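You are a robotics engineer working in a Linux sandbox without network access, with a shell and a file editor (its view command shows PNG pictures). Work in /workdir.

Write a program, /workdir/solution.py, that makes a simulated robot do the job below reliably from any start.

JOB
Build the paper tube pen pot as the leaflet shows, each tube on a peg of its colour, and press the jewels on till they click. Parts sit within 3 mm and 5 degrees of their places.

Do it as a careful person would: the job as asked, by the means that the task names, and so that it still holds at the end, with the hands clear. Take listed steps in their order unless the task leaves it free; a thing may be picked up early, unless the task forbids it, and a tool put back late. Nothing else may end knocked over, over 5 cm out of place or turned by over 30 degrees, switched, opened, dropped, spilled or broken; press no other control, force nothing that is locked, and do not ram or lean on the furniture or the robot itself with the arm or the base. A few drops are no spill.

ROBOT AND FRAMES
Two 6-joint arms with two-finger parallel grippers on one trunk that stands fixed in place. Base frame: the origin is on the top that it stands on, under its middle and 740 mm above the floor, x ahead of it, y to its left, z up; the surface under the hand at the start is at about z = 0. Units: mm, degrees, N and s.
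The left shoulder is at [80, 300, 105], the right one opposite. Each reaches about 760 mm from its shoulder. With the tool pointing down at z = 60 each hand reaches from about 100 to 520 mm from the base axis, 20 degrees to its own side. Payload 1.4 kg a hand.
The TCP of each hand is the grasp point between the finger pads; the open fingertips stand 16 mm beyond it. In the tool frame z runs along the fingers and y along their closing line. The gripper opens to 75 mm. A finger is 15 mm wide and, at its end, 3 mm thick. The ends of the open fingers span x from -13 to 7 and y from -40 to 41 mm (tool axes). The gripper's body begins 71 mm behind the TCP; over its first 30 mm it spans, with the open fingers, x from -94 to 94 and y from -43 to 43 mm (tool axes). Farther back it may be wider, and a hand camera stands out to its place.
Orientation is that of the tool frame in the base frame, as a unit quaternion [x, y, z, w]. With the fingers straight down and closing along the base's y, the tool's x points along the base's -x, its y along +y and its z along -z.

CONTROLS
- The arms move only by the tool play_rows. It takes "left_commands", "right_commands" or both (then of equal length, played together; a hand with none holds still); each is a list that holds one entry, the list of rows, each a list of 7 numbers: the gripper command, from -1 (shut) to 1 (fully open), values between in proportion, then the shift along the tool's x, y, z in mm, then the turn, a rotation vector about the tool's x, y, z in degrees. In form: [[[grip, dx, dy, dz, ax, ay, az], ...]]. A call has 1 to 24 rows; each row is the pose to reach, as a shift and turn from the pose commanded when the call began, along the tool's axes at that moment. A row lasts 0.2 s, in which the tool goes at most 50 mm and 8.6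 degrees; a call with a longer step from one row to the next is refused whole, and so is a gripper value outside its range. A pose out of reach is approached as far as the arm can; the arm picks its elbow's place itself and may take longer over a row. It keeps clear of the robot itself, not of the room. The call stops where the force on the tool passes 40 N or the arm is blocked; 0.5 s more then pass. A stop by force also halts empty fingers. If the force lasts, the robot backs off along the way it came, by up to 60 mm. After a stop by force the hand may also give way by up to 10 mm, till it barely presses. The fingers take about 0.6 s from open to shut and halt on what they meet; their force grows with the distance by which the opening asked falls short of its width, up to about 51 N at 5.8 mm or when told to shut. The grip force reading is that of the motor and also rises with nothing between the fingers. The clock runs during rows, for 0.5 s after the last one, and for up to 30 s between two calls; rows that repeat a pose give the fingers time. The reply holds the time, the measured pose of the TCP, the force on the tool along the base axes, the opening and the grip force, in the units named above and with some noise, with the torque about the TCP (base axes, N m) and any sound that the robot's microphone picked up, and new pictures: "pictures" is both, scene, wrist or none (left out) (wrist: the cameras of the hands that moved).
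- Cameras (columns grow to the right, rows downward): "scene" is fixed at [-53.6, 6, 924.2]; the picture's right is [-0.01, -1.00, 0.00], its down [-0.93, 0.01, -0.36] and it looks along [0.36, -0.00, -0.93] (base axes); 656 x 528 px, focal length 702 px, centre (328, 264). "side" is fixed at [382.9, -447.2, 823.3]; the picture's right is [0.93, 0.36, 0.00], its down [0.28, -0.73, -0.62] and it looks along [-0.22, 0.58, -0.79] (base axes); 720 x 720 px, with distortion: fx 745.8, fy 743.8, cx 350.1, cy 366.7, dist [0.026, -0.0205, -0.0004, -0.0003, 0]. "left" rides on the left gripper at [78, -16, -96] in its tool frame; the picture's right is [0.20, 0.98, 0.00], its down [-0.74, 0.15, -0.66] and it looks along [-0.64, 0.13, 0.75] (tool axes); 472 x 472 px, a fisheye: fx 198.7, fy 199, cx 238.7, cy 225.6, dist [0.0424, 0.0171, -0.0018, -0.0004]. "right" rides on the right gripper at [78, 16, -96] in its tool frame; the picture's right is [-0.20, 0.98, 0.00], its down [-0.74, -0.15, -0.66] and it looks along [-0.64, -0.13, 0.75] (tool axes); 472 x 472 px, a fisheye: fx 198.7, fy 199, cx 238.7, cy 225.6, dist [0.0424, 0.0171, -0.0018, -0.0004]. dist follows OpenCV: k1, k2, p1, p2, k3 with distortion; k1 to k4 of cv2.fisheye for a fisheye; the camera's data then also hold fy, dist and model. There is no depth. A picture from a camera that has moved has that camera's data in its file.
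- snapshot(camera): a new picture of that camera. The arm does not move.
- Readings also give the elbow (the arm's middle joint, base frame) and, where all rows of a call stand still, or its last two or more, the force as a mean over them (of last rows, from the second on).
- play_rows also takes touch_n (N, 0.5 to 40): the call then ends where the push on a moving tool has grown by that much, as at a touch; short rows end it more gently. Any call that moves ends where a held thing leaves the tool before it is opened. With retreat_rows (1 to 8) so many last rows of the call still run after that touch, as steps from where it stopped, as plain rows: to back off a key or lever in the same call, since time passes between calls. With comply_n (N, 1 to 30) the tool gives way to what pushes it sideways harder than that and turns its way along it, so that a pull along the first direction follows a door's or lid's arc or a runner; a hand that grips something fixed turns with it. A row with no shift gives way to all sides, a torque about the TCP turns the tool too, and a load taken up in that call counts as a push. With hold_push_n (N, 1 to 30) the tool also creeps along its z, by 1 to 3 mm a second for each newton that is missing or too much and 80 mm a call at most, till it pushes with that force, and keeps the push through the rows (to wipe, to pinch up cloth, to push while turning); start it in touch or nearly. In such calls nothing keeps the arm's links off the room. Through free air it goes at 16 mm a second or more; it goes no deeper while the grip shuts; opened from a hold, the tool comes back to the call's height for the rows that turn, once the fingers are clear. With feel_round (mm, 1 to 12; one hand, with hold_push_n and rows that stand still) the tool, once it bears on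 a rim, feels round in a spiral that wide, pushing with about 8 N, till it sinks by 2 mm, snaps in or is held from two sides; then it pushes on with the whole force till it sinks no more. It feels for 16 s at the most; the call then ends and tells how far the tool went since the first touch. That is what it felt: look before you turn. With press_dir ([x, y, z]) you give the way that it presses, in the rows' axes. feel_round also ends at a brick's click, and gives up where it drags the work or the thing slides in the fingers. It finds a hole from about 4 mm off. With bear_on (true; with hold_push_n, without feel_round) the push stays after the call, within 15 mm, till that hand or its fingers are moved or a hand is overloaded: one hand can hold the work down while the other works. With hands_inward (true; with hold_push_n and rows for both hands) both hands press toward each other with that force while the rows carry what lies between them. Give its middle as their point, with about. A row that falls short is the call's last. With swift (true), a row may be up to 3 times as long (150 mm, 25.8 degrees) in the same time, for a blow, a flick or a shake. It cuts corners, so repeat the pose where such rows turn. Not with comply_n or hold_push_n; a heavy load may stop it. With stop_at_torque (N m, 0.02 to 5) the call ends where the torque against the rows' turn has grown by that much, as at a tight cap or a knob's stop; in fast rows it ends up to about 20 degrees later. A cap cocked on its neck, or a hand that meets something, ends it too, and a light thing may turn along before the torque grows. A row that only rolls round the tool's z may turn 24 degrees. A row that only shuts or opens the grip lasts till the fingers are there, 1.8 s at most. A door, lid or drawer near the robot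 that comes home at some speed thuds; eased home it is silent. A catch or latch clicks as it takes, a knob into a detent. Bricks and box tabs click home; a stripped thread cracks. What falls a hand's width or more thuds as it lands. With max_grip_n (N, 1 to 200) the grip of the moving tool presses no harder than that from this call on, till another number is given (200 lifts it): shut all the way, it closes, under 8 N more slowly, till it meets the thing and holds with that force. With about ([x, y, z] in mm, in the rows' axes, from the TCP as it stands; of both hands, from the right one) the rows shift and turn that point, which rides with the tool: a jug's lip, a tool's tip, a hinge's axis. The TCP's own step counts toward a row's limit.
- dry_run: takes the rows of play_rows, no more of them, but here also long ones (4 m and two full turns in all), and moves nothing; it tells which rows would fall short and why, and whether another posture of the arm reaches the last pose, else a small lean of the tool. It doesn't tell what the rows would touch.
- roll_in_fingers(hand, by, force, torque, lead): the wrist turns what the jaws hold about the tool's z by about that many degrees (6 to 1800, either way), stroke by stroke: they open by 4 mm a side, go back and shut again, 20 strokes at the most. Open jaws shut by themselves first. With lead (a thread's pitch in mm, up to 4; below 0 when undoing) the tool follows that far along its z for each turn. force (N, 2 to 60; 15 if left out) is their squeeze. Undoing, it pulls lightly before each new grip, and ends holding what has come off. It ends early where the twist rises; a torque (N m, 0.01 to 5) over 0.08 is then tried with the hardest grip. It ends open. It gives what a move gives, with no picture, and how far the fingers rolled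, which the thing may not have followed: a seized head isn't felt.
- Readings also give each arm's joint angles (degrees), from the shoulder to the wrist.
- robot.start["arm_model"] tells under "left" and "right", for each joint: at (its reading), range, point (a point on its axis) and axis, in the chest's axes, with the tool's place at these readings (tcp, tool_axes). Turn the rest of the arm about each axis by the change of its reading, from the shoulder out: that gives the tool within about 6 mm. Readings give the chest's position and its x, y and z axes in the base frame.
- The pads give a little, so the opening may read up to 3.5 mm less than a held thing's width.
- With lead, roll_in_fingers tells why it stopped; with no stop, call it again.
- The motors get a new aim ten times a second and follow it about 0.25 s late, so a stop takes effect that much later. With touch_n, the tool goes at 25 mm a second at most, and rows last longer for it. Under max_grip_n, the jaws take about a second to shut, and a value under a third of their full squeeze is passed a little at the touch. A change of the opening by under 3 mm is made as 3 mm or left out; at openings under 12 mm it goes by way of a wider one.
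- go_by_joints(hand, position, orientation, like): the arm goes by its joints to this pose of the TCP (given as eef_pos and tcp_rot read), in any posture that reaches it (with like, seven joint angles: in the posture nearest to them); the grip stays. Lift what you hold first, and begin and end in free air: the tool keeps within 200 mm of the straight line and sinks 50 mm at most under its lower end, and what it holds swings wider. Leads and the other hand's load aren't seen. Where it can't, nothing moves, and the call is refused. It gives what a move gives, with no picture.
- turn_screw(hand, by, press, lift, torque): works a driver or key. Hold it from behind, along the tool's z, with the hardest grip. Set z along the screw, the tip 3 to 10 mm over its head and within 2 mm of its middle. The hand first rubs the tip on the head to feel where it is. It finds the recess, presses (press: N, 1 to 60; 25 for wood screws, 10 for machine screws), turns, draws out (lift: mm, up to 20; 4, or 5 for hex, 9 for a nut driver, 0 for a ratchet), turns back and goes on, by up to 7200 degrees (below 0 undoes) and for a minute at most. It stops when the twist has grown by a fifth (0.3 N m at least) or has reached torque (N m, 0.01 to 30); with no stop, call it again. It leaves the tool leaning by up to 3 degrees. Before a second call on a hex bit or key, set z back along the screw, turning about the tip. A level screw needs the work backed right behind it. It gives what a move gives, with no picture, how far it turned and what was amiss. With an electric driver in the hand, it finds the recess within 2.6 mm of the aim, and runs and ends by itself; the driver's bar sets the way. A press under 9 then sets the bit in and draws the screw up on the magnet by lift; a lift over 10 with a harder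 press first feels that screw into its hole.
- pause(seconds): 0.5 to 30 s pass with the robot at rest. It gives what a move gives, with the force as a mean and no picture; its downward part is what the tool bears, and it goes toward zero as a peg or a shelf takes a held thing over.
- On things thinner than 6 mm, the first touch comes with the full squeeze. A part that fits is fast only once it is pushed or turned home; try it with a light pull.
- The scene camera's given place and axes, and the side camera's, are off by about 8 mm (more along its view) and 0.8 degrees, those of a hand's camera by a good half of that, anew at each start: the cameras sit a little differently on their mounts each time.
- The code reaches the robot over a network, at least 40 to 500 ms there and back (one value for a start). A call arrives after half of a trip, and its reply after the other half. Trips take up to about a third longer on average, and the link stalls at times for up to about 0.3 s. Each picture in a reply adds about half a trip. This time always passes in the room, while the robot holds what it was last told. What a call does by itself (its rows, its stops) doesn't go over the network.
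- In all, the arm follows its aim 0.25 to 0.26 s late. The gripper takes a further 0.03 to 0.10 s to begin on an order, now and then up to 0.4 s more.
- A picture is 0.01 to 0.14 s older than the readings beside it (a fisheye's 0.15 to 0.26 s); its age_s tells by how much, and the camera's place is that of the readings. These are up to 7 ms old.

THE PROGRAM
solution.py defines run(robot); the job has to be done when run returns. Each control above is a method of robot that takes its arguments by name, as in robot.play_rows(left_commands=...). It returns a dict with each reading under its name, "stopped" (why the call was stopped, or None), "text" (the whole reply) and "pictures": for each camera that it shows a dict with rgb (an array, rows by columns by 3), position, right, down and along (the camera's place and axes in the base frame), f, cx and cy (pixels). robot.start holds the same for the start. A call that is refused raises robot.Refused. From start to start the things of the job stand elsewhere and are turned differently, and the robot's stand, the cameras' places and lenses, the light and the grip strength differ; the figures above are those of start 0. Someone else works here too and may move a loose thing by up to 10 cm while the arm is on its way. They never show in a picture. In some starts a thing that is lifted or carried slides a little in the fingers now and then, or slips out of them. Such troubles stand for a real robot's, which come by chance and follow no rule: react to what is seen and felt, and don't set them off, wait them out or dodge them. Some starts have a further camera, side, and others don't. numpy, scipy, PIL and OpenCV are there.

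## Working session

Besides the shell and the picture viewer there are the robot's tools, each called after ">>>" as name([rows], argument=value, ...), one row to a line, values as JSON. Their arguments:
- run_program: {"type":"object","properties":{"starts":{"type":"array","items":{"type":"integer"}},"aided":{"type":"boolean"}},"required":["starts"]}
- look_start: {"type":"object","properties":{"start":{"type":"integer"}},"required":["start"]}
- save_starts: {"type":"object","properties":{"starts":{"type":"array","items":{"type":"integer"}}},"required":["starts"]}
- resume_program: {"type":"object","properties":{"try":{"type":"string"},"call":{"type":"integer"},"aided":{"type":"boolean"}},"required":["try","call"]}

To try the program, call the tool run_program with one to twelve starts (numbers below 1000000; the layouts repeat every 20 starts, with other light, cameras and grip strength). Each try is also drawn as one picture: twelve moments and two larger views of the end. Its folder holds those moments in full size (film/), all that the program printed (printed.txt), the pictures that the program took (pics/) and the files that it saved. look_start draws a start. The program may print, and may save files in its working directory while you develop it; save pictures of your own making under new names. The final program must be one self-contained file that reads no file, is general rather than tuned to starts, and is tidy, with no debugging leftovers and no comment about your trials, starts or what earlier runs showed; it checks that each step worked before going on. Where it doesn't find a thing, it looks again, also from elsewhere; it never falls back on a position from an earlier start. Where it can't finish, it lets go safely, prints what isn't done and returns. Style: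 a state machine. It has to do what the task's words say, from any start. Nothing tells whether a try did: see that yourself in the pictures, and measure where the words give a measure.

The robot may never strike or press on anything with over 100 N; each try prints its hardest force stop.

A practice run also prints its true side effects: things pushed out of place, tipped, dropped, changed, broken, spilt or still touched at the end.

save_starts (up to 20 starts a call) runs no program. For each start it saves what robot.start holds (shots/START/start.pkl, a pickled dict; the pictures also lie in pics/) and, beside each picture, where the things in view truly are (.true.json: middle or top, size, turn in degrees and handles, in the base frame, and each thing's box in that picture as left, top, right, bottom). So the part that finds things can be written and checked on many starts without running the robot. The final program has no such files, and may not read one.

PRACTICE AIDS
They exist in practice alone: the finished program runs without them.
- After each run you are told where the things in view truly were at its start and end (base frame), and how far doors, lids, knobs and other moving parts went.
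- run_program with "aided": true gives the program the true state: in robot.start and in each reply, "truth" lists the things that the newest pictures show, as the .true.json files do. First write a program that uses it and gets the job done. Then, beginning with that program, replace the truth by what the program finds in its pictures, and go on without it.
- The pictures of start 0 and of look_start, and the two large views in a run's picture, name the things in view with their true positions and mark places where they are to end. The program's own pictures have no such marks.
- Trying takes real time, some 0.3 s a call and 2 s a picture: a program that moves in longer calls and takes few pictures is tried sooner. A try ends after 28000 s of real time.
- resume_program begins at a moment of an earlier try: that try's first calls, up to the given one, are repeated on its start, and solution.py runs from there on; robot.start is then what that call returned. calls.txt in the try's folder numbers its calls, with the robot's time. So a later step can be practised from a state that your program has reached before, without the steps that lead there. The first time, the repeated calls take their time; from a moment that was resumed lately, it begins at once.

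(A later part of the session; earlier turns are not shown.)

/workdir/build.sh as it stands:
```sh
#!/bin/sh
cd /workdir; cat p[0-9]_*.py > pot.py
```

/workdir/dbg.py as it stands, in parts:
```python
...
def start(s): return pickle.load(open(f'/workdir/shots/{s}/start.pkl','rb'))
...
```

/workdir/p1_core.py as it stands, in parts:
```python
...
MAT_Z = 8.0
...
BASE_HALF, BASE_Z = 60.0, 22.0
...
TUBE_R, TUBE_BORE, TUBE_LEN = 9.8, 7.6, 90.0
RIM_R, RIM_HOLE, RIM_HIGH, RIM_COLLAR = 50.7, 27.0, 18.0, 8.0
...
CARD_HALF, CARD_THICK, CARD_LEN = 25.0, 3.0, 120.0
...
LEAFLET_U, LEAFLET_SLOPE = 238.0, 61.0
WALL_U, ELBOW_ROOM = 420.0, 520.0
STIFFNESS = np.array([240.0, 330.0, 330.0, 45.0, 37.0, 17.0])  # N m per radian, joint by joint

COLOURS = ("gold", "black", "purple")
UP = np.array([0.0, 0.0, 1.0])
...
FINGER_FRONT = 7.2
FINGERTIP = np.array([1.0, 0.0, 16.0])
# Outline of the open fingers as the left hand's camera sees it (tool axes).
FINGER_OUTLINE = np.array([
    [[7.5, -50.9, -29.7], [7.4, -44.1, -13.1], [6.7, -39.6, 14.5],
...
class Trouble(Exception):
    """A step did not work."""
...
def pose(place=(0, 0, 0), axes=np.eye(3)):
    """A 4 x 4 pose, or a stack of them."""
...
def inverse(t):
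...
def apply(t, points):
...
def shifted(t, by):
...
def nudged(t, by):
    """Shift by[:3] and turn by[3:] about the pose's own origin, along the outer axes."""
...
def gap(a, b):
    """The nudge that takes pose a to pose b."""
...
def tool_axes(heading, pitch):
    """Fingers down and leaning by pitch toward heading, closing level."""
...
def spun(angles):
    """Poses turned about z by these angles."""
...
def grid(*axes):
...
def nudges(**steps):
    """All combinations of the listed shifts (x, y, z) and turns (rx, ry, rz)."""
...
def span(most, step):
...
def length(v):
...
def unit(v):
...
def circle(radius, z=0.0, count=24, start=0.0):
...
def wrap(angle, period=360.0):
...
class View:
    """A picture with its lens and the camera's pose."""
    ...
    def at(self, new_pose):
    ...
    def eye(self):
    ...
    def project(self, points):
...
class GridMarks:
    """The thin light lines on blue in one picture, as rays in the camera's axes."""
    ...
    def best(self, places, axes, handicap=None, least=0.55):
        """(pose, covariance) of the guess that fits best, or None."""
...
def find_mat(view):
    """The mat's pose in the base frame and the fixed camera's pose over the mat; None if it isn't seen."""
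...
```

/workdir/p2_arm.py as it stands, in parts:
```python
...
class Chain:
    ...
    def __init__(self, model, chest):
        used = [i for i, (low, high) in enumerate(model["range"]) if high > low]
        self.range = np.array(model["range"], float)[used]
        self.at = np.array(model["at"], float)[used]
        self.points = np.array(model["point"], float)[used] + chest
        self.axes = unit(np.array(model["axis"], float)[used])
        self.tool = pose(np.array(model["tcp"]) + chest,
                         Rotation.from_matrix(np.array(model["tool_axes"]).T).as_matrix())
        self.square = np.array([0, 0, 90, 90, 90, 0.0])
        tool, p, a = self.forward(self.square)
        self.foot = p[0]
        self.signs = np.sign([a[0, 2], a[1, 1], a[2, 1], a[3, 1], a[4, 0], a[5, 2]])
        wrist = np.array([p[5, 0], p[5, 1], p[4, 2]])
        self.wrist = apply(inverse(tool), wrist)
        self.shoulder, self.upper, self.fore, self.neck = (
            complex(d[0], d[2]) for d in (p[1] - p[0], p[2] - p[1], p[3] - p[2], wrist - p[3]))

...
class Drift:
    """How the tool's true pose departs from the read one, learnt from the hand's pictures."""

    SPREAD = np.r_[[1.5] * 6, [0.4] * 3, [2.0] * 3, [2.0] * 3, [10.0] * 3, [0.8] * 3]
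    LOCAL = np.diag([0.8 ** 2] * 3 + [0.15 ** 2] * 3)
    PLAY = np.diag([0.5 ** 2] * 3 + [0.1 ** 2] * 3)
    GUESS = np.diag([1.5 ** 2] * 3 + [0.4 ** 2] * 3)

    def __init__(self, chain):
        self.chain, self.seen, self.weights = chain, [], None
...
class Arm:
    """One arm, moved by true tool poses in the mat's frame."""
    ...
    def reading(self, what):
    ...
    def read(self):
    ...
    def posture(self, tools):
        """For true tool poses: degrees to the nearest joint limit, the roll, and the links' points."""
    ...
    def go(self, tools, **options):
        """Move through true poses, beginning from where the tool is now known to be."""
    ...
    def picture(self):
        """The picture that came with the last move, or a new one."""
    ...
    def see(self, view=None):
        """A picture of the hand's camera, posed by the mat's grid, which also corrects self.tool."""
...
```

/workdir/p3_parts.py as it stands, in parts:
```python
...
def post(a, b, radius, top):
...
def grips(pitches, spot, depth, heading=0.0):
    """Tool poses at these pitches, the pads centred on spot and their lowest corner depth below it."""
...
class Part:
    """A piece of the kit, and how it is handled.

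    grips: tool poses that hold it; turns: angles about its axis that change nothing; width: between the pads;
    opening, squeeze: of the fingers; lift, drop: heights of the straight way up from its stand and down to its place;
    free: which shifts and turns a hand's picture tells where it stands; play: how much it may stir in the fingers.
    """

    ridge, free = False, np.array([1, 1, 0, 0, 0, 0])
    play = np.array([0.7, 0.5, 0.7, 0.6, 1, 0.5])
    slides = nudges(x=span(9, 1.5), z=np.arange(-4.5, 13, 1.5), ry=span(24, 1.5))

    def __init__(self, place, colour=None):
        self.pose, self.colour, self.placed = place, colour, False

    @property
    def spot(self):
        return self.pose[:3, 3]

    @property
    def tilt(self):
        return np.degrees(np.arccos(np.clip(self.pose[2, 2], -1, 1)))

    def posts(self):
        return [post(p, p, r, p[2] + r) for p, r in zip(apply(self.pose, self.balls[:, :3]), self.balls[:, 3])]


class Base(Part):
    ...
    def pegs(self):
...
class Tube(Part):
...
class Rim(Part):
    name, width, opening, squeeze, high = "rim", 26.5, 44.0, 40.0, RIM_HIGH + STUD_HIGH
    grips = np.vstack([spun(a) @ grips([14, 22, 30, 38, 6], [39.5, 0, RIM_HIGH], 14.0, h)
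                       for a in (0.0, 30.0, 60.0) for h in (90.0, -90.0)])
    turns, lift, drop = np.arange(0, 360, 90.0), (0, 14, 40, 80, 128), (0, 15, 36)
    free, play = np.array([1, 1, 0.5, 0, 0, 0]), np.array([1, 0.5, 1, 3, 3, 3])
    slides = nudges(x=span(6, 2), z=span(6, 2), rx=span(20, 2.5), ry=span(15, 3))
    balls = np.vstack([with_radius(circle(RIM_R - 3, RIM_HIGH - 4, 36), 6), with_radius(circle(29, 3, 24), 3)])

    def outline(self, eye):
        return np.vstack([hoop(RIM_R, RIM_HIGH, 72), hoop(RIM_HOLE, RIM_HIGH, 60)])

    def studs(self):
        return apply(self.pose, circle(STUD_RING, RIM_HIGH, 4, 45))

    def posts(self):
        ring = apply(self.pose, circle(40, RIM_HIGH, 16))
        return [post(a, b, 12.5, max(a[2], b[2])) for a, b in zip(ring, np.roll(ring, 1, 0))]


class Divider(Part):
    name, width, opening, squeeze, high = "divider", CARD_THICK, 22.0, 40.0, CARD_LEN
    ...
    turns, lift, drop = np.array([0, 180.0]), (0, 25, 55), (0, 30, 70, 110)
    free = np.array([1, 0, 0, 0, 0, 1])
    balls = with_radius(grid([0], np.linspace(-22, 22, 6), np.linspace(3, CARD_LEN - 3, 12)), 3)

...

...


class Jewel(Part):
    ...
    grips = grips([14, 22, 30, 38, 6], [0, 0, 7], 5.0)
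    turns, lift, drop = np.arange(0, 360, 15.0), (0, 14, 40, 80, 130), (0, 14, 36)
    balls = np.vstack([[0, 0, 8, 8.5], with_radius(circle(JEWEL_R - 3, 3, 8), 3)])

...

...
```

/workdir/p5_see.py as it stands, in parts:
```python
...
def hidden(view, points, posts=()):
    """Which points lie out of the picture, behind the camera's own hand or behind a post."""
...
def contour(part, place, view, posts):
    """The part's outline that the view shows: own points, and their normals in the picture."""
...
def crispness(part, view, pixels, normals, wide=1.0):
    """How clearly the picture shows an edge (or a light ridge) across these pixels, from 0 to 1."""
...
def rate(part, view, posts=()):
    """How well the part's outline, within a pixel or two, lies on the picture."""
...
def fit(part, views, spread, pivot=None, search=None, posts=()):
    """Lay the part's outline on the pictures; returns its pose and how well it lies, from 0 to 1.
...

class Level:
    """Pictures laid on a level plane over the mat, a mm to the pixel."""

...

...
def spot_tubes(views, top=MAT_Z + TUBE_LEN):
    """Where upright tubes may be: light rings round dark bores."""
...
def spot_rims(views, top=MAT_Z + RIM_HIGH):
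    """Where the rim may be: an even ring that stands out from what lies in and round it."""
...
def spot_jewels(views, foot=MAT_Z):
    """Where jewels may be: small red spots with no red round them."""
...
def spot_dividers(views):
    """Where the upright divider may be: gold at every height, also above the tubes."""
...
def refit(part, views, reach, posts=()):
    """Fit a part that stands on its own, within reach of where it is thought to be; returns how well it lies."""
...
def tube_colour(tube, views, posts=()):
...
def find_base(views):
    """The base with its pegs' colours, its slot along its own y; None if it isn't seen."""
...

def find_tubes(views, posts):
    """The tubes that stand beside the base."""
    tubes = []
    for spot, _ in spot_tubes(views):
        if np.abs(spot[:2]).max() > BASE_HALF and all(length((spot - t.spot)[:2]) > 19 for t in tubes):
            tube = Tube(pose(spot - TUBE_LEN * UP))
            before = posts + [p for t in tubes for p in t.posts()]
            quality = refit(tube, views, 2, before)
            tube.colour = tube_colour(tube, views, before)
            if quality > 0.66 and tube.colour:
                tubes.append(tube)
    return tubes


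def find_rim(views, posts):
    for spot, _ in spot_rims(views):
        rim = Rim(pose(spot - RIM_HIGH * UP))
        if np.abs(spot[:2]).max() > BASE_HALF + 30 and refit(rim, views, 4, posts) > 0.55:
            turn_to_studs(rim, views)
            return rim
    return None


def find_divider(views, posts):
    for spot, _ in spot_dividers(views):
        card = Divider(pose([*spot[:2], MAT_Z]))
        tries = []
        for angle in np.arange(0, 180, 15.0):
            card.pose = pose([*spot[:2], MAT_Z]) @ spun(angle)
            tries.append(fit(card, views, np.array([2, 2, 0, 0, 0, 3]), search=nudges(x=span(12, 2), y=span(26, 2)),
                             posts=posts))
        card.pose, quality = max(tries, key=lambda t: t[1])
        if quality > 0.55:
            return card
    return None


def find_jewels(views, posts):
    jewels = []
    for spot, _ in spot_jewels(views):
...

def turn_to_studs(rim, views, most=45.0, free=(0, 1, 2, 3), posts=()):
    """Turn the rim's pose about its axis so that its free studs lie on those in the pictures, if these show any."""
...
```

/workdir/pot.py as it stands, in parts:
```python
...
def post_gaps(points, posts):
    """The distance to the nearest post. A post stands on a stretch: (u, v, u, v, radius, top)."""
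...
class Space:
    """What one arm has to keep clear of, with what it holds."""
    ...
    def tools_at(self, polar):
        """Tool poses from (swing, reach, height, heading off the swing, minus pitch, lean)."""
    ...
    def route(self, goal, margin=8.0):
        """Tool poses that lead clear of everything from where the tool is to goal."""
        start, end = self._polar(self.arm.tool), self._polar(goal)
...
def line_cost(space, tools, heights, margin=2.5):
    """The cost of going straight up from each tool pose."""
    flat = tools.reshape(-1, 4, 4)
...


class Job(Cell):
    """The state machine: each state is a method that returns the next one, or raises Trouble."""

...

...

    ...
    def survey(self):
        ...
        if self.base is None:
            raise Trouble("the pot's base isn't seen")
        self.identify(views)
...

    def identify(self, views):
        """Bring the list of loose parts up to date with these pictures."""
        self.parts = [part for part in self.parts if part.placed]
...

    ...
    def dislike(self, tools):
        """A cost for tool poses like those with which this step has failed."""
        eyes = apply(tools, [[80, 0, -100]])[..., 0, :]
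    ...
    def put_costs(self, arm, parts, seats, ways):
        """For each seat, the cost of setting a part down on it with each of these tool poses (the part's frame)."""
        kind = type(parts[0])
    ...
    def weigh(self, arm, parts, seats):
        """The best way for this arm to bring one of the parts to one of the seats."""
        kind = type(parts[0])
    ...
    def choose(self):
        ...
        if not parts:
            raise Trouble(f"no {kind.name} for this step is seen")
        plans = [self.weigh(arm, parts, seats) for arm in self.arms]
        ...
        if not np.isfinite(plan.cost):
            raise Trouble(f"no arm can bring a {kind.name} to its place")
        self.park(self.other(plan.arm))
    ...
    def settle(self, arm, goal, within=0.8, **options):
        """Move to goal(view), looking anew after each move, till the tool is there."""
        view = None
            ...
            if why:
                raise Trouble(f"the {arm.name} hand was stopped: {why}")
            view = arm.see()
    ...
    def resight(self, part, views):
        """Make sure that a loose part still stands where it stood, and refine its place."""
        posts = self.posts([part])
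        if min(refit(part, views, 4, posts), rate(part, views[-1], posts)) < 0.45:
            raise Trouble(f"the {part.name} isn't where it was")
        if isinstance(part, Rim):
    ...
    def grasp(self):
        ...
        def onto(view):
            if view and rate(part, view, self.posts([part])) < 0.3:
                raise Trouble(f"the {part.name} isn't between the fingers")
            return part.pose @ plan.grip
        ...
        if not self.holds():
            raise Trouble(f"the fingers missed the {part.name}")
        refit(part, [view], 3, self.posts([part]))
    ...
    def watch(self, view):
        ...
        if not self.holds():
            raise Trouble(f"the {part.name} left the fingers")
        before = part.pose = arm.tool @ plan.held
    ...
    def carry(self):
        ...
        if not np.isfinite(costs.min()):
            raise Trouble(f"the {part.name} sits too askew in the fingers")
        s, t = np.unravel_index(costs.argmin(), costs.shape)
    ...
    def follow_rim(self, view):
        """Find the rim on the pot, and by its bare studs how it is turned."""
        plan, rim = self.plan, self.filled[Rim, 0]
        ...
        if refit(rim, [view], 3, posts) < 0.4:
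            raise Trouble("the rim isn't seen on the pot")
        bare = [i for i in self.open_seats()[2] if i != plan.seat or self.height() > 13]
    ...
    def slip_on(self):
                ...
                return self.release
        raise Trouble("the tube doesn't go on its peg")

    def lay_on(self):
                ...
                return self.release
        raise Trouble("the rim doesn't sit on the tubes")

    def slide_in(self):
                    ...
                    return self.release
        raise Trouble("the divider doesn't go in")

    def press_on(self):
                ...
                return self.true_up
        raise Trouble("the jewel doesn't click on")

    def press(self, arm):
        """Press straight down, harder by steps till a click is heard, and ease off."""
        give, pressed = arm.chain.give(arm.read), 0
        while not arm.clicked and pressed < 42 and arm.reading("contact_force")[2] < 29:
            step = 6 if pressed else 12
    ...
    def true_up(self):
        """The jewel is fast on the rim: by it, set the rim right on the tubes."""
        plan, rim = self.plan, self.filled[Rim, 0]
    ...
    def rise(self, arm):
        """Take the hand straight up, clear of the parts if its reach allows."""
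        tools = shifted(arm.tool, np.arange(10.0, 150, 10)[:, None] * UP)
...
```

```bash
cd /workdir && cp -r p7_states.py p7_old.txt && python3 - <<'E'
def sub(f,a,b):
    s=open(f).read(); assert s.count(a)==1,(f,a,s.count(a)); open(f,'w').write(s.replace(a,b))
# arm
sub('p2_arm.py','''        self.at = np.array(model["at"], float)[used]
''','''        self.range[2, 0] = max(self.range[2, 0], ELBOW_BEND)
        self.at = np.array(model["at"], float)[used]
''')
sub('p1_core.py','WALL_U, ELBOW_ROOM = 420.0, 520.0\n','WALL_U, ELBOW_ROOM, ELBOW_BEND = 420.0, 520.0, 26.0\n')
# parts
sub('p3_parts.py','''    grips: tool poses that hold it; turns: angles about its axis that change nothing; width: between the pads;
    opening, squeeze: of the fingers; lift, drop: heights of the straight way up from its stand and down to its place;
    free: which shifts and turns a hand's picture tells where it stands; play: how much it may stir in the fingers.
    """

    ridge, free = False, np.array([1, 1, 0, 0, 0, 0])
    play = np.array([0.7, 0.5, 0.7, 0.6, 1, 0.5])
    slides = nudges(x=span(9, 1.5), z=np.arange(-4.5, 13, 1.5), ry=span(24, 1.5))
''','''    grips: tool poses that hold it; pitch: the best of their pitches, and the departure from it that costs 1;
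    turns: angles about its axis that change nothing; width: between the pads; opening, squeeze: of the fingers;
    lift, drop: heights of the straight way up from its stand and down to its place;
    free: which shifts and turns a hand's picture tells where it stands;
    play, slides: how it may stir and how it may slide in the fingers; regrip: whether a slide calls for a new grip;
    misfits: how it may miss its place.
    """

    ridge, regrip, pitch = False, False, (20.0, 25.0)
    free, play = np.array([1, 1, 0, 0, 0, 0]), np.array([0.7, 0.5, 0.7, 0.6, 1, 0.5])
    slides = nudges(x=span(9, 1.5), z=np.arange(-4.5, 13, 1.5), ry=span(24, 1.5))
    misfits = nudges(z=np.arange(-2, 30.0))
''')
sub('p3_parts.py','''    slides = nudges(x=span(6, 2), z=span(6, 2), rx=span(20, 2.5), ry=span(15, 3))
''','''    slides = nudges(x=span(6, 2), z=span(6, 2), rx=span(20, 2.5), ry=span(15, 3))
    misfits = nudges(x=span(6, 2), y=span(6, 2), z=np.arange(0, 9, 2), rx=span(4, 4), ry=span(4, 4))
''')
sub('p3_parts.py','''    free = np.array([1, 0, 0, 0, 0, 1])
''','''    regrip, free = True, np.array([1, 0, 0, 0, 0, 1])
    misfits = nudges(y=span(6, 1.5), z=np.arange(-1, 33.0), rx=span(3, 1.5))
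''')
sub('p3_parts.py','''    turns, lift, drop = np.arange(0, 360, 15.0), (0, 14, 40, 80, 130), (0, 14, 36)
''','''    turns, lift, drop = np.arange(0, 360, 15.0), (0, 14, 40, 80, 130), (0, 14, 30)
    regrip, pitch, misfits = True, (13.0, 9.0), nudges(z=span(2, 1))
''')
# see
sub('p5_see.py','''class Level:
''','''class Hold:
    """How a part sits in the fingers, and how crisp each point of its outline looked there."""

    USUAL = np.array([4, 4, 5, 10, 10, 10.0])

    def __init__(self, part, view, posts):
        self.part, self.pose = part, inverse(view.tool) @ part.pose
        self.points, self.normals = contour(part, part.pose, view, ())
        points = apply(part.pose, self.points)
        self.crisp = np.where(hidden(view, points, posts), 0.7, crispness(part, view, view.project(points), self.normals, 1.3))

    def slide(self, view, posts):
        """The part's pose that explains the picture best, and by how much it beats the known one."""
        part, pads = self.part, view.tool @ PADS
        places = pads @ nudged(np.eye(4), part.slides) @ inverse(PADS) @ self.pose
        seen = ~hidden(view, apply(view.tool @ self.pose, self.points), posts)
        pixels, normals, crisp = view.project(apply(places, self.points[seen])), self.normals[seen], self.crisp[seen]
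        telling = np.minimum((pixels * normals).sum(-1).std(0), 3)
        size = length(part.slides / self.USUAL)
        rating = np.minimum(crispness(part, view, pixels, normals, 1.3), crisp) @ telling / max(telling @ crisp, 30) - size / 20
        return places[rating.argmax()], rating.max() - rating[size < 0.45].max()


class Level:
''')
sub('p1_core.py','''FINGERTIP = np.array([1.0, 0.0, 16.0])
''','''FINGERTIP = np.array([1.0, 0.0, 16.0])
PADS = np.array([[1, 0, 0, 0], [0, 1, 0, 0], [0, 0, 1, 9], [0, 0, 0, 1.0]])
''')
E
cat > p6_job.py <<'E'


# ---------------------------------------------------------------- the job

class Cell:
    """The two arms and what is known of the kit."""

    def __init__(self, robot):
        self.robot, self.arms, self.fixed = robot, [], {}
        self.base, self.parts, self.fixtures = None, [], []
        self.chance = np.random.default_rng(0)

    def other(self, arm):
        return self.arms[arm is self.arms[0]]

    def some(self, kind):
        return [part for part in self.parts if isinstance(part, kind)]

    def posts(self, skip=()):
        if self.base is None:
            return [post([u, -200], [u, 200], 60, MAT_Z + CARD_LEN) for u in (-10, 100)]
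        return self.fixtures + [p for part in [self.base] + self.parts if part not in skip for p in part.posts()]

    def space(self, arm, opening=None, skip=(), load=None):
        return Space(arm, self.other(arm), self.posts(skip), arm.opening if opening is None else opening, load)

    def snapshot(self, camera):
        return View(self.robot.snapshot(camera=camera)["pictures"][camera])

    def overview(self):
        """New pictures of those fixed cameras that are near enough to tell the parts."""
        views = []
        for camera, place in self.fixed.items():
            if length(place[:3, 3]) < 1450:
                view = self.snapshot(camera).at(place)
                found = GridMarks(view).best(view.eye[None], view.pose[None, :3, :3], least=0.4)
                views.append(view if found is None else view.at(found[0]))
        return views

    def travel(self, arm, goal, space=None, margin=8.0, **options):
        why = arm.go((space or self.space(arm)).route(goal, margin), slack=15.0, **options)
        if why:
            raise Trouble(f"the {arm.name} arm was stopped on its way: {why}")

    def visit(self, arm, tools, costs, margin, **options):
        """Go to the best of these poses that a free way leads to; returns whether there was one."""
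        space = self.space(arm)
        for k in np.argsort(costs)[:16:3]:
            if np.isfinite(costs[k]):
                try:
                    route = space.route(tools[k], margin)
                except Trouble:
                    continue
                why = arm.go(route, slack=25.0, **options)
                if why:
                    raise Trouble(f"the {arm.name} arm was stopped on its way: {why}")
                return True
        return False

    def peer(self, arm, spot, margin=12.0, shun=(), **options):
        """Take the hand's camera over spot, on another side than in the views to shun; returns whether it got there."""
        picks = grid([0, -40, 40], [0, -40, 40], np.arange(0, 360, 20), [12, 22, 34])
        tools = pose(np.c_[picks[:, :2] + spot[:2], np.full(len(picks), 200)], tool_axes(picks[:, 2], picks[:, 3]))
        costs = self.space(arm).cost(tools, margin + 5) + length(picks[:, :2]) / 40 + picks[:, 3] / 30
        for view in shun:
            costs += 8 * np.exp(-(length((tools @ arm.mount)[:, :2, 3] - view.eye[:2]) / 90) ** 2)
        return self.visit(arm, tools, costs, margin, **options)

    def park(self, arm):
        """Take the arm as far from the work as it can go."""
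        space = self.space(arm)
        picks = grid(arm.ahead + arm.side * np.arange(-120, 46, 15), [210, 250, 290], [215, 260], [0], [-20, -32], [0])
        tools = space.tools_at(picks)
        costs = space.cost(tools, 15.0) / 10 - length(tools[:, :2, 3] - [30, 0]) / 50 + picks[:, 1] / 60
        if not (costs[length(tools[:, :3, 3] - arm.tool[:3, 3]) < 30] < costs.min() + 0.3).any():
            self.visit(arm, tools, costs, 12.0, look=False)

    def look_over(self, arm, vary=0.0):
        """Look over the arm's half of the mat; returns the pictures."""
        spots = np.array([[140, 140], [0, 170], [20, 30], [150, 20]]) * [1, arm.side] + self.chance.uniform(-vary, vary, (4, 2))
        return [arm.picture() for spot in spots if self.peer(arm, spot, 20.0, opening=75)]

    def calibrate(self, arm, vary):
        views = self.look_over(arm, vary)
        if not views or not arm.calibrate(views):
            raise Trouble(f"the {arm.name} camera doesn't see its fingers")
        for view in views:
            arm.see(view)
        return [arm.see(view) for view in views]
E
cat > p7_states.py <<'E'


class Plan:
    """Which arm takes a part how, where the part goes, and how it sits in the fingers."""

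    def __init__(self, cost, arm, part, grip):
        self.cost, self.arm, self.part, self.grip = cost, arm, part, grip
        self.home, self.seat, self.turn = part.pose, None, 0.0
        self.hold = self.held = None
        self.slid, self.tries = False, 0


def line_cost(space, tools, heights, margin=2.5):
    """The cost of going straight up from each tool pose."""
    flat = tools.reshape(-1, 4, 4)
    total = np.zeros(len(flat))
    for height in sorted(heights, reverse=True):
        live = np.isfinite(total)
        if live.any():
            cost = space.cost(shifted(flat[live], height * UP), 8.0 if height == max(heights) else margin)
            total[live] = np.maximum(total[live], cost)
    return total.reshape(tools.shape[:-2])


class Handling(Cell):
    """The moves and looks that the states are made of."""

    def __init__(self, robot):
        super().__init__(robot)
        self.plan, self.filled, self.shunned = None, {}, []

    def steps_left(self):
        """The leaflet's steps that aren't done: each its kind of part, the colour and the free seats."""
        steps = [(Tube, c, [i for i in range(12) if self.base.peg_colours[i] == c]) for c in COLOURS]
        steps += [(Rim, None, [0]), (Divider, None, [0]), (Jewel, None, range(4))]
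        steps = [(kind, colour, [i for i in seats if (kind, i) not in self.filled]) for kind, colour, seats in steps]
        return [step for step in steps if step[2]]

    def free_seats(self):
        return self.steps_left()[0][2]

    def seat_pose(self, kind, seat):
        if kind is Tube:
            return pose(self.base.pegs()[seat])
        if kind is Jewel:
            return pose(self.filled[Rim, 0].studs()[seat])
        return shifted(self.base.pose, (BASE_Z - MAT_Z + (kind is Rim) * (TUBE_LEN - RIM_COLLAR)) * UP)

    def target(self):
        """Where the held part is to go: to its seat, or with none, back to where it stood."""
        plan = self.plan
        return (plan.home if plan.seat is None else self.seat_pose(type(plan.part), plan.seat)) @ spun(plan.turn)

    def height(self):
        return self.plan.part.spot[2] - self.target()[2, 3]

    def tool_for(self, height, aside=0.0):
        """The tool's pose that holds the part at this height over its target, and this far outside it."""
        target = self.target()
        outward = unit((target[:3, 3] - self.base.spot) * [1, 1, 0])
        return shifted(target, height * UP + aside * outward) @ inverse(self.plan.held)

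    def identify(self, views):
        """Bring the list of loose parts up to date with these pictures."""
        self.parts = [part for part in self.parts if part.placed or refit(part, views, 2, self.posts([part])) > 0.66]
        for kind, find, count in ((Tube, find_tubes, 12), (Divider, find_dividers, 1), (Rim, find_rims, 1),
                                  (Jewel, find_jewels, 4)):
            for part in find(views, self.posts) if len(self.some(kind)) < count else ():
                if len(self.some(kind)) < count and all(length((part.spot - p.spot)[:2]) > 15 for p in self.some(kind)):
                    self.parts.append(part)

    # -- planning

    def dislike(self, tools):
        """A cost for tool poses like those with which this step has failed."""
        eyes = apply(tools, [[80, 0, -100]])[..., 0, :]
        return sum(3 * np.exp(-(length(eyes - apply(t, [80, 0, -100])) / 45) ** 2) for t in self.shunned)

    def put_costs(self, arm, parts, seats, ways):
        """For each seat, the cost of setting a part down on it with each of these tool poses (the part's frame)."""
        kind = type(parts[0])
        space = self.space(arm, kind.width + 13, parts + self.some(Rim) * (kind is Jewel))
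        tools = np.array([self.seat_pose(kind, seat) @ ways for seat in seats])
        costs = line_cost(space, tools, kind.drop) + self.dislike(tools)
        if kind is Jewel:
            feet = np.array([self.seat_pose(kind, seat)[:3, 3] for seat in seats])[:, None, None]
            sight = feet + np.linspace(0.1, 0.6, 11)[:, None] * ((tools @ arm.mount)[:, :, None, :3, 3] - feet)
            costs += np.clip(2 - post_gaps(sight, space.posts).min(-1) / 4, 0, 3)
        return costs

    def weigh(self, arm, parts, seats):
        """The best way for this arm to bring one of the parts to one of the seats."""
        kind = type(parts[0])
        ways = spun(kind.turns)[:, None] @ kind.grips
        bias = np.abs(np.degrees(np.arccos(-kind.grips[:, 2, 2])) - kind.pitch[0]) / kind.pitch[1]
        takes = np.array([line_cost(self.space(arm, kind.opening, [part]), part.pose @ ways, kind.lift)
                          + self.dislike(part.pose @ ways) for part in parts])
        total = takes.min((0, 1)) + self.put_costs(arm, parts, seats, ways).min((0, 1)) + bias
        g = total.argmin()
        p, t = np.unravel_index(takes[..., g].argmin(), takes.shape[:2])
        return Plan(total[g], arm, parts[p], ways[t, g])

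    # -- looking

    def resight(self, part, views):
        """Make sure that a loose part still stands where it stood, and refine its place."""
        posts = self.posts([part])
        if min(refit(part, views, 4, posts), rate(part, views[-1], posts)) < 0.45:
            raise Trouble(f"the {part.name} isn't where it was")
        if isinstance(part, Rim):
            turn_to_studs(part, views, 10)

    def holds(self):
        plan = self.plan
        return plan.arm.grip < 0 and abs(plan.arm.opening + 1 - plan.part.width) < min(3.5, plan.part.width / 2)

    def watch(self, view, clear=True):
        """Find how the part sits in the fingers now; only clear of the pot does a picture tell a slide for sure."""
        plan = self.plan
        part, posts = plan.part, self.posts([plan.part])
        if not self.holds():
            raise Trouble(f"the {part.name} left the fingers")
        part.pose = view.tool @ plan.hold.pose
        other, gain = plan.hold.slide(view, posts)
        slid = gain > 0.06 and (clear or isinstance(part, Rim))
        if gain > 0.16 and not slid:
            raise Trouble(f"the {part.name} seems to have slid in the fingers")
        part.pose = other if slid else part.pose
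        found = fit(part, [view], part.play * (1 + slid), view.tool @ PADS, posts=posts)[0]
        if length(apply(found, part.balls[:, :3]) - apply(part.pose, part.balls[:, :3])).max() > 0.5:
            part.pose = found
        if isinstance(part, Rim):
            turn_to_studs(part, [view], 15)
        if slid:
            plan.hold, plan.slid = Hold(part, view, posts), True
        plan.held = inverse(view.tool) @ part.pose

    def follow_rim(self, view):
        """Find the rim on the pot, and by its bare studs how it is turned."""
        plan, rim = self.plan, self.filled[Rim, 0]
        rim.pose = shifted(rim.pose, (self.seat_pose(Rim, 0)[2, 3] - rim.spot[2]) * UP)
        if refit(rim, [view], 3, [p for part in self.some(Divider) + self.some(Jewel) for p in part.posts()]) < 0.4:
            raise Trouble("the rim isn't seen on the pot")
        bare = [i for i in self.free_seats() if i != plan.seat or self.height() > 13]
        if bare:
            turn_to_studs(rim, [view], 10, bare, [p for part in self.filled.values() if part is not rim for p in part.posts()])

    def look(self, view):
        self.watch(view, clear=False)
        if isinstance(self.plan.part, Jewel) and self.plan.seat is not None:
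            self.follow_rim(view)

    def find_placed(self, views):
        """Fit the part that was let go; returns how well its outline lies and whether it is in its place."""
        part = self.plan.part
        part.pose = self.target()
        part.pose, quality = fit(part, views, np.array([0.7, 0.7, 3, 0.5, 0.5, 0.5]), search=part.misfits,
                                 posts=self.posts([part]))
        if isinstance(part, Rim):
            turn_to_studs(part, views, 15)
        miss = gap(self.target(), part.pose)
        return quality, isinstance(part, Jewel) or (length(miss[:2]) < 2.6 and miss[2] < 3 and length(miss[3:]) < 3.5)

    # -- moving

    def settle(self, arm, goal, within=0.8, **options):
        """Move to goal(view), looking anew after each move, till the tool is there."""
        target = goal(None)
        for _ in range(5):
            why = arm.go([target], **options)
            if why:
                raise Trouble(f"the {arm.name} hand was stopped: {why}")
            target = goal(arm.see())
            miss = gap(arm.tool, target)
            if length(miss[:3] * [1, 1, 0.6]) < within and length(miss[3:]) < 0.8:
                break

    def bring(self, height, aside=0.0):
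        """Carry the part through free air to this height over its target."""
        plan = self.plan
        load = np.c_[apply(plan.held, plan.part.balls[:, :3]), plan.part.balls[:, 3]]
        self.travel(plan.arm, self.tool_for(height, aside), self.space(plan.arm, None, [plan.part], load))
        view = plan.arm.see()
        self.watch(view)
        return view

    def hover(self, height, aside=0.0, within=0.8, offset=(0, 0, 0)):
        def goal(view):
            if view:
                self.look(view)
            return shifted(self.tool_for(height, aside), offset)

        self.settle(self.plan.arm, goal, within, speed=15, touch_n=8)

    def sink(self, height, touch=6.0, speed=4.0, offset=(0, 0, 0)):
        """Lower the part to this height over its target; returns the height at which it has stopped."""
        arm = self.plan.arm
        arm.go([shifted(self.tool_for(height), offset)], speed=speed, touch_n=touch)
        self.look(arm.see())
        return self.height()

    def press(self, arm):
        """Press straight down, harder by steps till a click is heard, and ease off."""
        give, pressed = arm.chain.give(arm.read), 0
        while not arm.clicked and pressed < 42 and arm.reading("contact_force")[2] < 29:
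            step = 6 if pressed else 12
            if arm.play([nudged(arm.read, step * give)], speed=3, rest=3, look=False, slack=30):
                pressed = 0
                break
            pressed += step
        arm.play([nudged(arm.read, -pressed * give)], speed=5, slack=30)
        self.look(arm.see())

    def let_go(self):
        plan = self.plan
        plan.arm.play([], opening=plan.part.width + 13, rest=3, look=False)
        plan.hold = plan.held = None
        plan.arm.go([shifted(plan.arm.tool, 20 * UP), shifted(plan.arm.tool, 45 * UP)], speed=12)

    @staticmethod
    def rise(arm):
        """Take the hand straight up, clear of the parts if its reach allows."""
        tools = shifted(arm.tool, np.arange(10.0, 150, 10)[:, None] * UP)
        reach = np.cumprod(arm.posture(tools)[0] > 1).astype(bool) & (tools[:, 2, 3] < 260)
        if reach.any():
            arm.go(tools[reach][-1:], speed=20)


class Job(Handling):
    """The state machine: each state is a method that returns the next one, or raises Trouble."""

    PATIENCE = 9

    def __init__(self, robot):
        super().__init__(robot)
        self.failures, self.trouble = 0, None

    def work(self, state):
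        while state:
            try:
                state = state()
            except (Trouble, self.robot.Refused, np.linalg.LinAlgError) as trouble:
                self.failures += 1
                if self.failures <= self.PATIENCE:
                    self.trouble, state = trouble, self.recover
                else:
                    state = {1: self.give_up, 2: self.finish}.get(self.failures - self.PATIENCE, self.report)

    def begin(self):
        """Find the mat with the fixed cameras."""
        found = {c: find_mat(self.snapshot(c)) for c in ("scene", "side") if c in self.robot.start["pictures"]}
        found = {camera: poses for camera, poses in found.items() if poses}
        if not found:
            raise Trouble("the mat isn't seen")
        mats = [mat for mat, _ in found.values()]
        apart = gap(mats[0], mats[-1])
        mat = nudged(mats[0], apart / 2 * (length(apart) < 35))
        self.arms = [Arm(self.robot, name, mat) for name in ("left", "right")]
        self.fixed = dict([(camera, eye) for camera, (_, eye) in found.items()][:1])
        return self.survey

    def survey(self):
        """Calibrate the hands' cameras and find the kit."""
        views = []
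        for arm in self.arms:
            views += self.calibrate(arm, 30.0 * bool(self.failures))
            self.park(arm)
        views += self.overview()
        self.base = find_base(views)
        if self.base is None:
            raise Trouble("the pot's base isn't seen")
        self.identify(views)
        self.fixtures += [post(t.spot, t.spot, 7, MAT_Z + 30) for t in self.some(Tube)]
        for card in self.some(Divider):
            self.fixtures += [post(*apply(card.pose, [[x, -17, 0], [x, 17, 0]]), 4.5, MAT_Z + 20) for x in (-4, 4)]
        return self.choose

    def search(self):
        """Look for the loose parts anew."""
        views, self.plan = [], None
        for arm in sorted(self.arms, key=lambda a: length(a.tool[:2, 3])):
            self.park(self.other(arm))
            views += [arm.see(view) for view in self.look_over(arm, 30.0)]
            self.park(arm)
        views += self.overview()
        refit(self.base, views, 3, self.posts([self.base]))
        self.identify(views)
        return self.choose

    def choose(self):
        """Pick the next part, the arm and the grip."""
        if not self.steps_left():
            return self.finish
        kind, colour, seats = self.steps_left()[0]
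        parts = [part for part in self.some(kind) if part.colour == colour and not part.placed]
        last, self.plan = self.plan and self.plan.arm, None
        if not parts:
            raise Trouble(f"no {kind.name} for this step is seen")
        plans = [self.weigh(arm, parts, seats) for arm in self.arms]
        if last and min(p.cost for p in plans) > 5:
            self.park(last)
            plans = [self.weigh(arm, parts, seats) for arm in self.arms]
        plan = min(plans, key=lambda p: p.cost + 1.0 * (p.arm is not last))
        if not np.isfinite(plan.cost):
            raise Trouble(f"no arm can bring a {kind.name} to its place")
        self.park(self.other(plan.arm))
        self.plan = plan
        return self.approach

    def approach(self):
        """Bring the open fingers over the part."""
        plan = self.plan
        arm, part = plan.arm, plan.part
        top = 45 if plan.seat is not None else 62 if isinstance(part, Tube) else part.lift[-1]
        self.travel(arm, shifted(part.pose @ plan.grip, top * UP), self.space(arm, max(arm.opening, part.opening)),
                    opening=part.opening)
        views = [arm.see()]
        self.resight(part, views)

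        def above(view):
            if view:
                self.resight(part, views + [view])
            return shifted(part.pose @ plan.grip, 30 * UP)

        self.settle(arm, above, 2.0, speed=25)
        return self.grasp

    def grasp(self):
        """Close the fingers on the part, and lift it unless it is only to be set right in its seat."""
        plan = self.plan
        arm, part, posts = plan.arm, plan.part, self.posts([plan.part])

        def onto(view):
            if view and rate(part, view, posts) < 0.3:
                raise Trouble(f"the {part.name} isn't between the fingers")
            return part.pose @ plan.grip

        self.settle(arm, onto, 1.2, speed=8, touch_n=10)
        arm.play([], opening=0, rest=3, max_grip_n=part.squeeze)
        view, arm.clicked = arm.see(), False
        if not self.holds():
            raise Trouble(f"the fingers missed the {part.name}")
        refit(part, [view], 3, posts)
        plan.hold = Hold(part, view, posts)
        plan.held = plan.hold.pose
        if plan.seat is not None:
            return self.fitting()
        plan.home = part.pose
        arm.go([shifted(arm.tool, h * UP) for h in part.lift[1:]], speed=20)
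        self.watch(arm.see())
        return self.carry

    def carry(self):
        """Bring the part over the free seat that suits the arm best."""
        plan = self.plan
        part, seats, held = plan.part, self.free_seats(), plan.held
        if plan.slid and part.regrip and self.failures < 3:
            raise Trouble(f"the {part.name} slid in the fingers")
        costs = self.put_costs(plan.arm, [part], seats, spun(part.turns) @ inverse(held))
        if not np.isfinite(costs.min()):
            raise Trouble(f"the {part.name} sits too askew in the fingers")
        s, t = np.unravel_index(costs.argmin(), costs.shape)
        plan.seat, plan.turn, hold = seats[s], part.turns[t], plan.hold
        view = self.bring(part.drop[-1], 7 * isinstance(part, Tube))
        refit(self.base, [view], 1, self.posts([self.base]))
        return self.fitting() if plan.hold is hold else self.carry

    def fitting(self):
        return {Tube: self.slip_on, Rim: self.lay_on, Divider: self.slide_in, Jewel: self.press_on}[type(self.plan.part)]

    def slip_on(self):
        """Slip the tube over its peg, far enough for the peg to guide it home."""
        if self.height() > 60:
            self.hover(100, 7, 3.0)
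            self.hover(50, 7, 4.0)
        for offset in np.vstack([np.zeros((2, 3)), circle(2, 0, 3)]):
            self.hover(41, 0, 1.2, offset)
            if self.sink(20, offset=offset) < 27:
                if self.plan.tries:
                    self.sink(10, offset=offset)
                return self.release
        raise Trouble("the tube doesn't go on its peg")

    def lay_on(self):
        """Lay the rim on the tubes, its collar between them."""
        self.hover(13)
        for _ in range(4):
            self.hover(3)
            self.sink(-1.5)
            miss = gap(self.plan.part.pose, self.target())
            if length(miss[:3] * [1, 1, 0.7]) < 1.4 and length(miss[3:]) < 2:
                return self.release
        raise Trouble("the rim doesn't sit on the tubes")

    def slide_in(self):
        """Slide the divider down through the rim into its slot."""
        for along in (0, 0, 2.5, -2.5):
            offset = along * self.base.pose[:3, 1]
            if self.height() > 45:
                self.hover(106, offset=offset)
                self.sink(36, 10, 5, offset)
            if self.height() < 45:
                self.hover(35, offset=offset)
                if self.sink(-1, offset=offset) < 13:
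                    return self.release
        raise Trouble("the divider doesn't go in")

    def press_on(self):
        """Set the jewel on its stud, feeling for it along the camera's line of sight, and press till it clicks."""
        arm = self.plan.arm
        self.hover(15, within=1.5)
        ahead = unit(-arm.tool[:3, 0] * [1, 1, 0])
        for along in (0, 0, 1.4, -1.4, 0, 2.8, -2.8):
            self.hover(7.5, within=0.6, offset=along * ahead)
            if self.sink(0, 4, 2, along * ahead) < 2.6:
                self.press(arm)
            if arm.clicked:
                return self.true_up
        raise Trouble("the jewel doesn't click on")

    def true_up(self):
        """The jewel is fast on the rim: by it, set the rim right on the tubes."""
        plan, rim = self.plan, self.filled[Rim, 0]
        for _ in range(4):
            ours, stud = ((p - rim.spot) @ [1, 1j, 0] for p in (plan.part.spot, rim.studs()[plan.seat]))
            rim.pose = rim.pose @ spun(np.angle(ours / stud, deg=True))
            miss = gap(rim.pose, self.seat_pose(Rim, 0)) * [1, 1, 0, 0, 0, 0]
            miss[5] = wrap(np.angle((self.base.pose[:2, 0] @ [1, 1j]) / (rim.pose[:2, 0] @ [1, 1j]), deg=True), 90)
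            if length(miss[:2]) < 1.2 and abs(miss[5]) < 1.5:
                break
            righted = nudged(rim.pose, miss)
            plan.arm.go([righted @ inverse(rim.pose) @ plan.arm.tool], speed=2, touch_n=8)
            rim.pose = righted
            self.look(plan.arm.see())
        return self.release

    def release(self):
        self.let_go()
        return self.check

    def check(self):
        """See that the part is in its place, from up to three sides; if it is a little off, take hold of it again."""
        plan = self.plan
        arm, part, views = plan.arm, plan.part, [plan.arm.see()]
        while True:
            quality, right = self.find_placed(views)
            if quality > 0.55 and right and len(views) > isinstance(part, Divider):
                part.placed, self.filled[type(part), plan.seat] = True, part
                self.failures, self.shunned = 0, []
                return self.choose
            if len(views) == 3 or not self.peer(arm, part.spot, shun=views):
                break
            views.append(arm.see())
        if quality > 0.55 and plan.tries < 3:
            plan.tries += 1
            return self.approach
        raise Trouble(f"the {part.name} isn't in its place")

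    def put_back(self):
        """Set the part down where it was taken from."""
        plan = self.plan
        arm, part, plan.seat = plan.arm, plan.part, None
        costs = line_cost(self.space(arm, part.width + 13, [part]), plan.home @ spun(part.turns) @ inverse(plan.held), part.lift)
        plan.turn = part.turns[costs.argmin()]
        if not np.isfinite(costs.min()):
            plan.held = inverse(plan.grip)
            self.travel(arm, self.tool_for(part.lift[-1]), self.space(arm, None, [part]))
            arm.go([self.tool_for(0)], speed=8, touch_n=5)
        else:
            self.bring(part.lift[-1])
            self.hover(40)
            self.sink(-2, 5)
        self.let_go()
        self.parts.remove(part)
        return self.search if self.failures <= self.PATIENCE else self.finish

    def recover(self):
        """After trouble: try again with the part that is held, or else look for the parts anew."""
        plan = self.plan
        if plan is None:
            return self.search if self.base else self.survey if self.arms else self.begin
        arm, part = plan.arm, plan.part
        if plan.hold and self.holds():
            if isinstance(part, Jewel) and arm.clicked:
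                return self.release
            self.shunned.append(arm.tool)
            plan.tries += 1
            self.rise(arm)
            self.watch(arm.see())
            return self.put_back if plan.tries > 2 or (plan.slid and part.regrip and self.failures < 3) else self.carry
        self.shunned.append(part.pose @ plan.grip)
        arm.play([], opening=part.opening, rest=2, look=False)
        plan.hold = plan.held = None
        self.rise(arm)
        return self.search

    def give_up(self):
        plan = self.plan
        if plan and plan.hold and self.holds() and not plan.arm.clicked:
            self.rise(plan.arm)
            return self.put_back
        return self.finish

    def finish(self):
        """Leave the work with empty hands."""
        plan = self.plan
        if plan and plan.arm.grip < 0:
            plan.arm.go([shifted(plan.arm.tool, (MAT_Z + 10 - plan.arm.tool[2, 3]) * UP)], speed=8, touch_n=4)
            self.let_go()
            self.rise(plan.arm)
        for arm in sorted(self.arms, key=lambda a: -length(a.tool[:2, 3])):
            self.park(arm)
        return self.report

    def report(self):
        left = [f"{len(seats)} {colour + ' ' if colour else ''}{kind.name}" for kind, colour, seats in self.steps_left()
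                ] if self.base else ["everything"]
        print(f"Not done: {', '.join(left)} ({self.trouble})." if left else "The pen pot is built.")


def run(robot):
    job = Job(robot)
    job.work(job.begin)
E
python3 - <<'E'
s=open('/workdir/p5_see.py').read()
a=s.index('def find_tubes('); b=s.index('def turn_to_studs(')
s=s[:a]+'''def find_tubes(views, posts):
    """The tubes that stand beside the base, the clearest first; posts() tells what may hide them."""
    for spot, _ in spot_tubes(views):
        tube = Tube(pose(spot - TUBE_LEN * UP))
        if np.abs(spot[:2]).max() > BASE_HALF and refit(tube, views, 2, posts()) > 0.66:
            tube.colour = tube_colour(tube, views, posts())
            if tube.colour:
                yield tube


def find_rims(views, posts):
    for spot, _ in spot_rims(views):
        rim = Rim(pose(spot - RIM_HIGH * UP))
        if np.abs(spot[:2]).max() > BASE_HALF + 30 and refit(rim, views, 4, posts()) > 0.55:
            turn_to_studs(rim, views)
            yield rim


def find_dividers(views, posts):
    for spot, _ in spot_dividers(views):
        card = Divider(pose([*spot[:2], MAT_Z]))
        tries = []
        for angle in np.arange(0, 180, 15.0):
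            card.pose = pose([*spot[:2], MAT_Z]) @ spun(angle)
            tries.append(fit(card, views, np.array([2, 2, 0, 0, 0, 3]), search=nudges(x=span(12, 2), y=span(26, 2)),
                             posts=posts()))
        card.pose, quality = max(tries, key=lambda t: t[1])
        if quality > 0.55:
            yield card


def find_jewels(views, posts):
    for spot, _ in spot_jewels(views):
        jewel = Jewel(pose([*spot[:2], MAT_Z]))
        if refit(jewel, views, 4, posts()) > 0.4:
            yield jewel


'''+s[b:]
open('/workdir/p5_see.py','w').write(s)
E
./build.sh && python3 -c "import pot"
```

```text
(no output)
```

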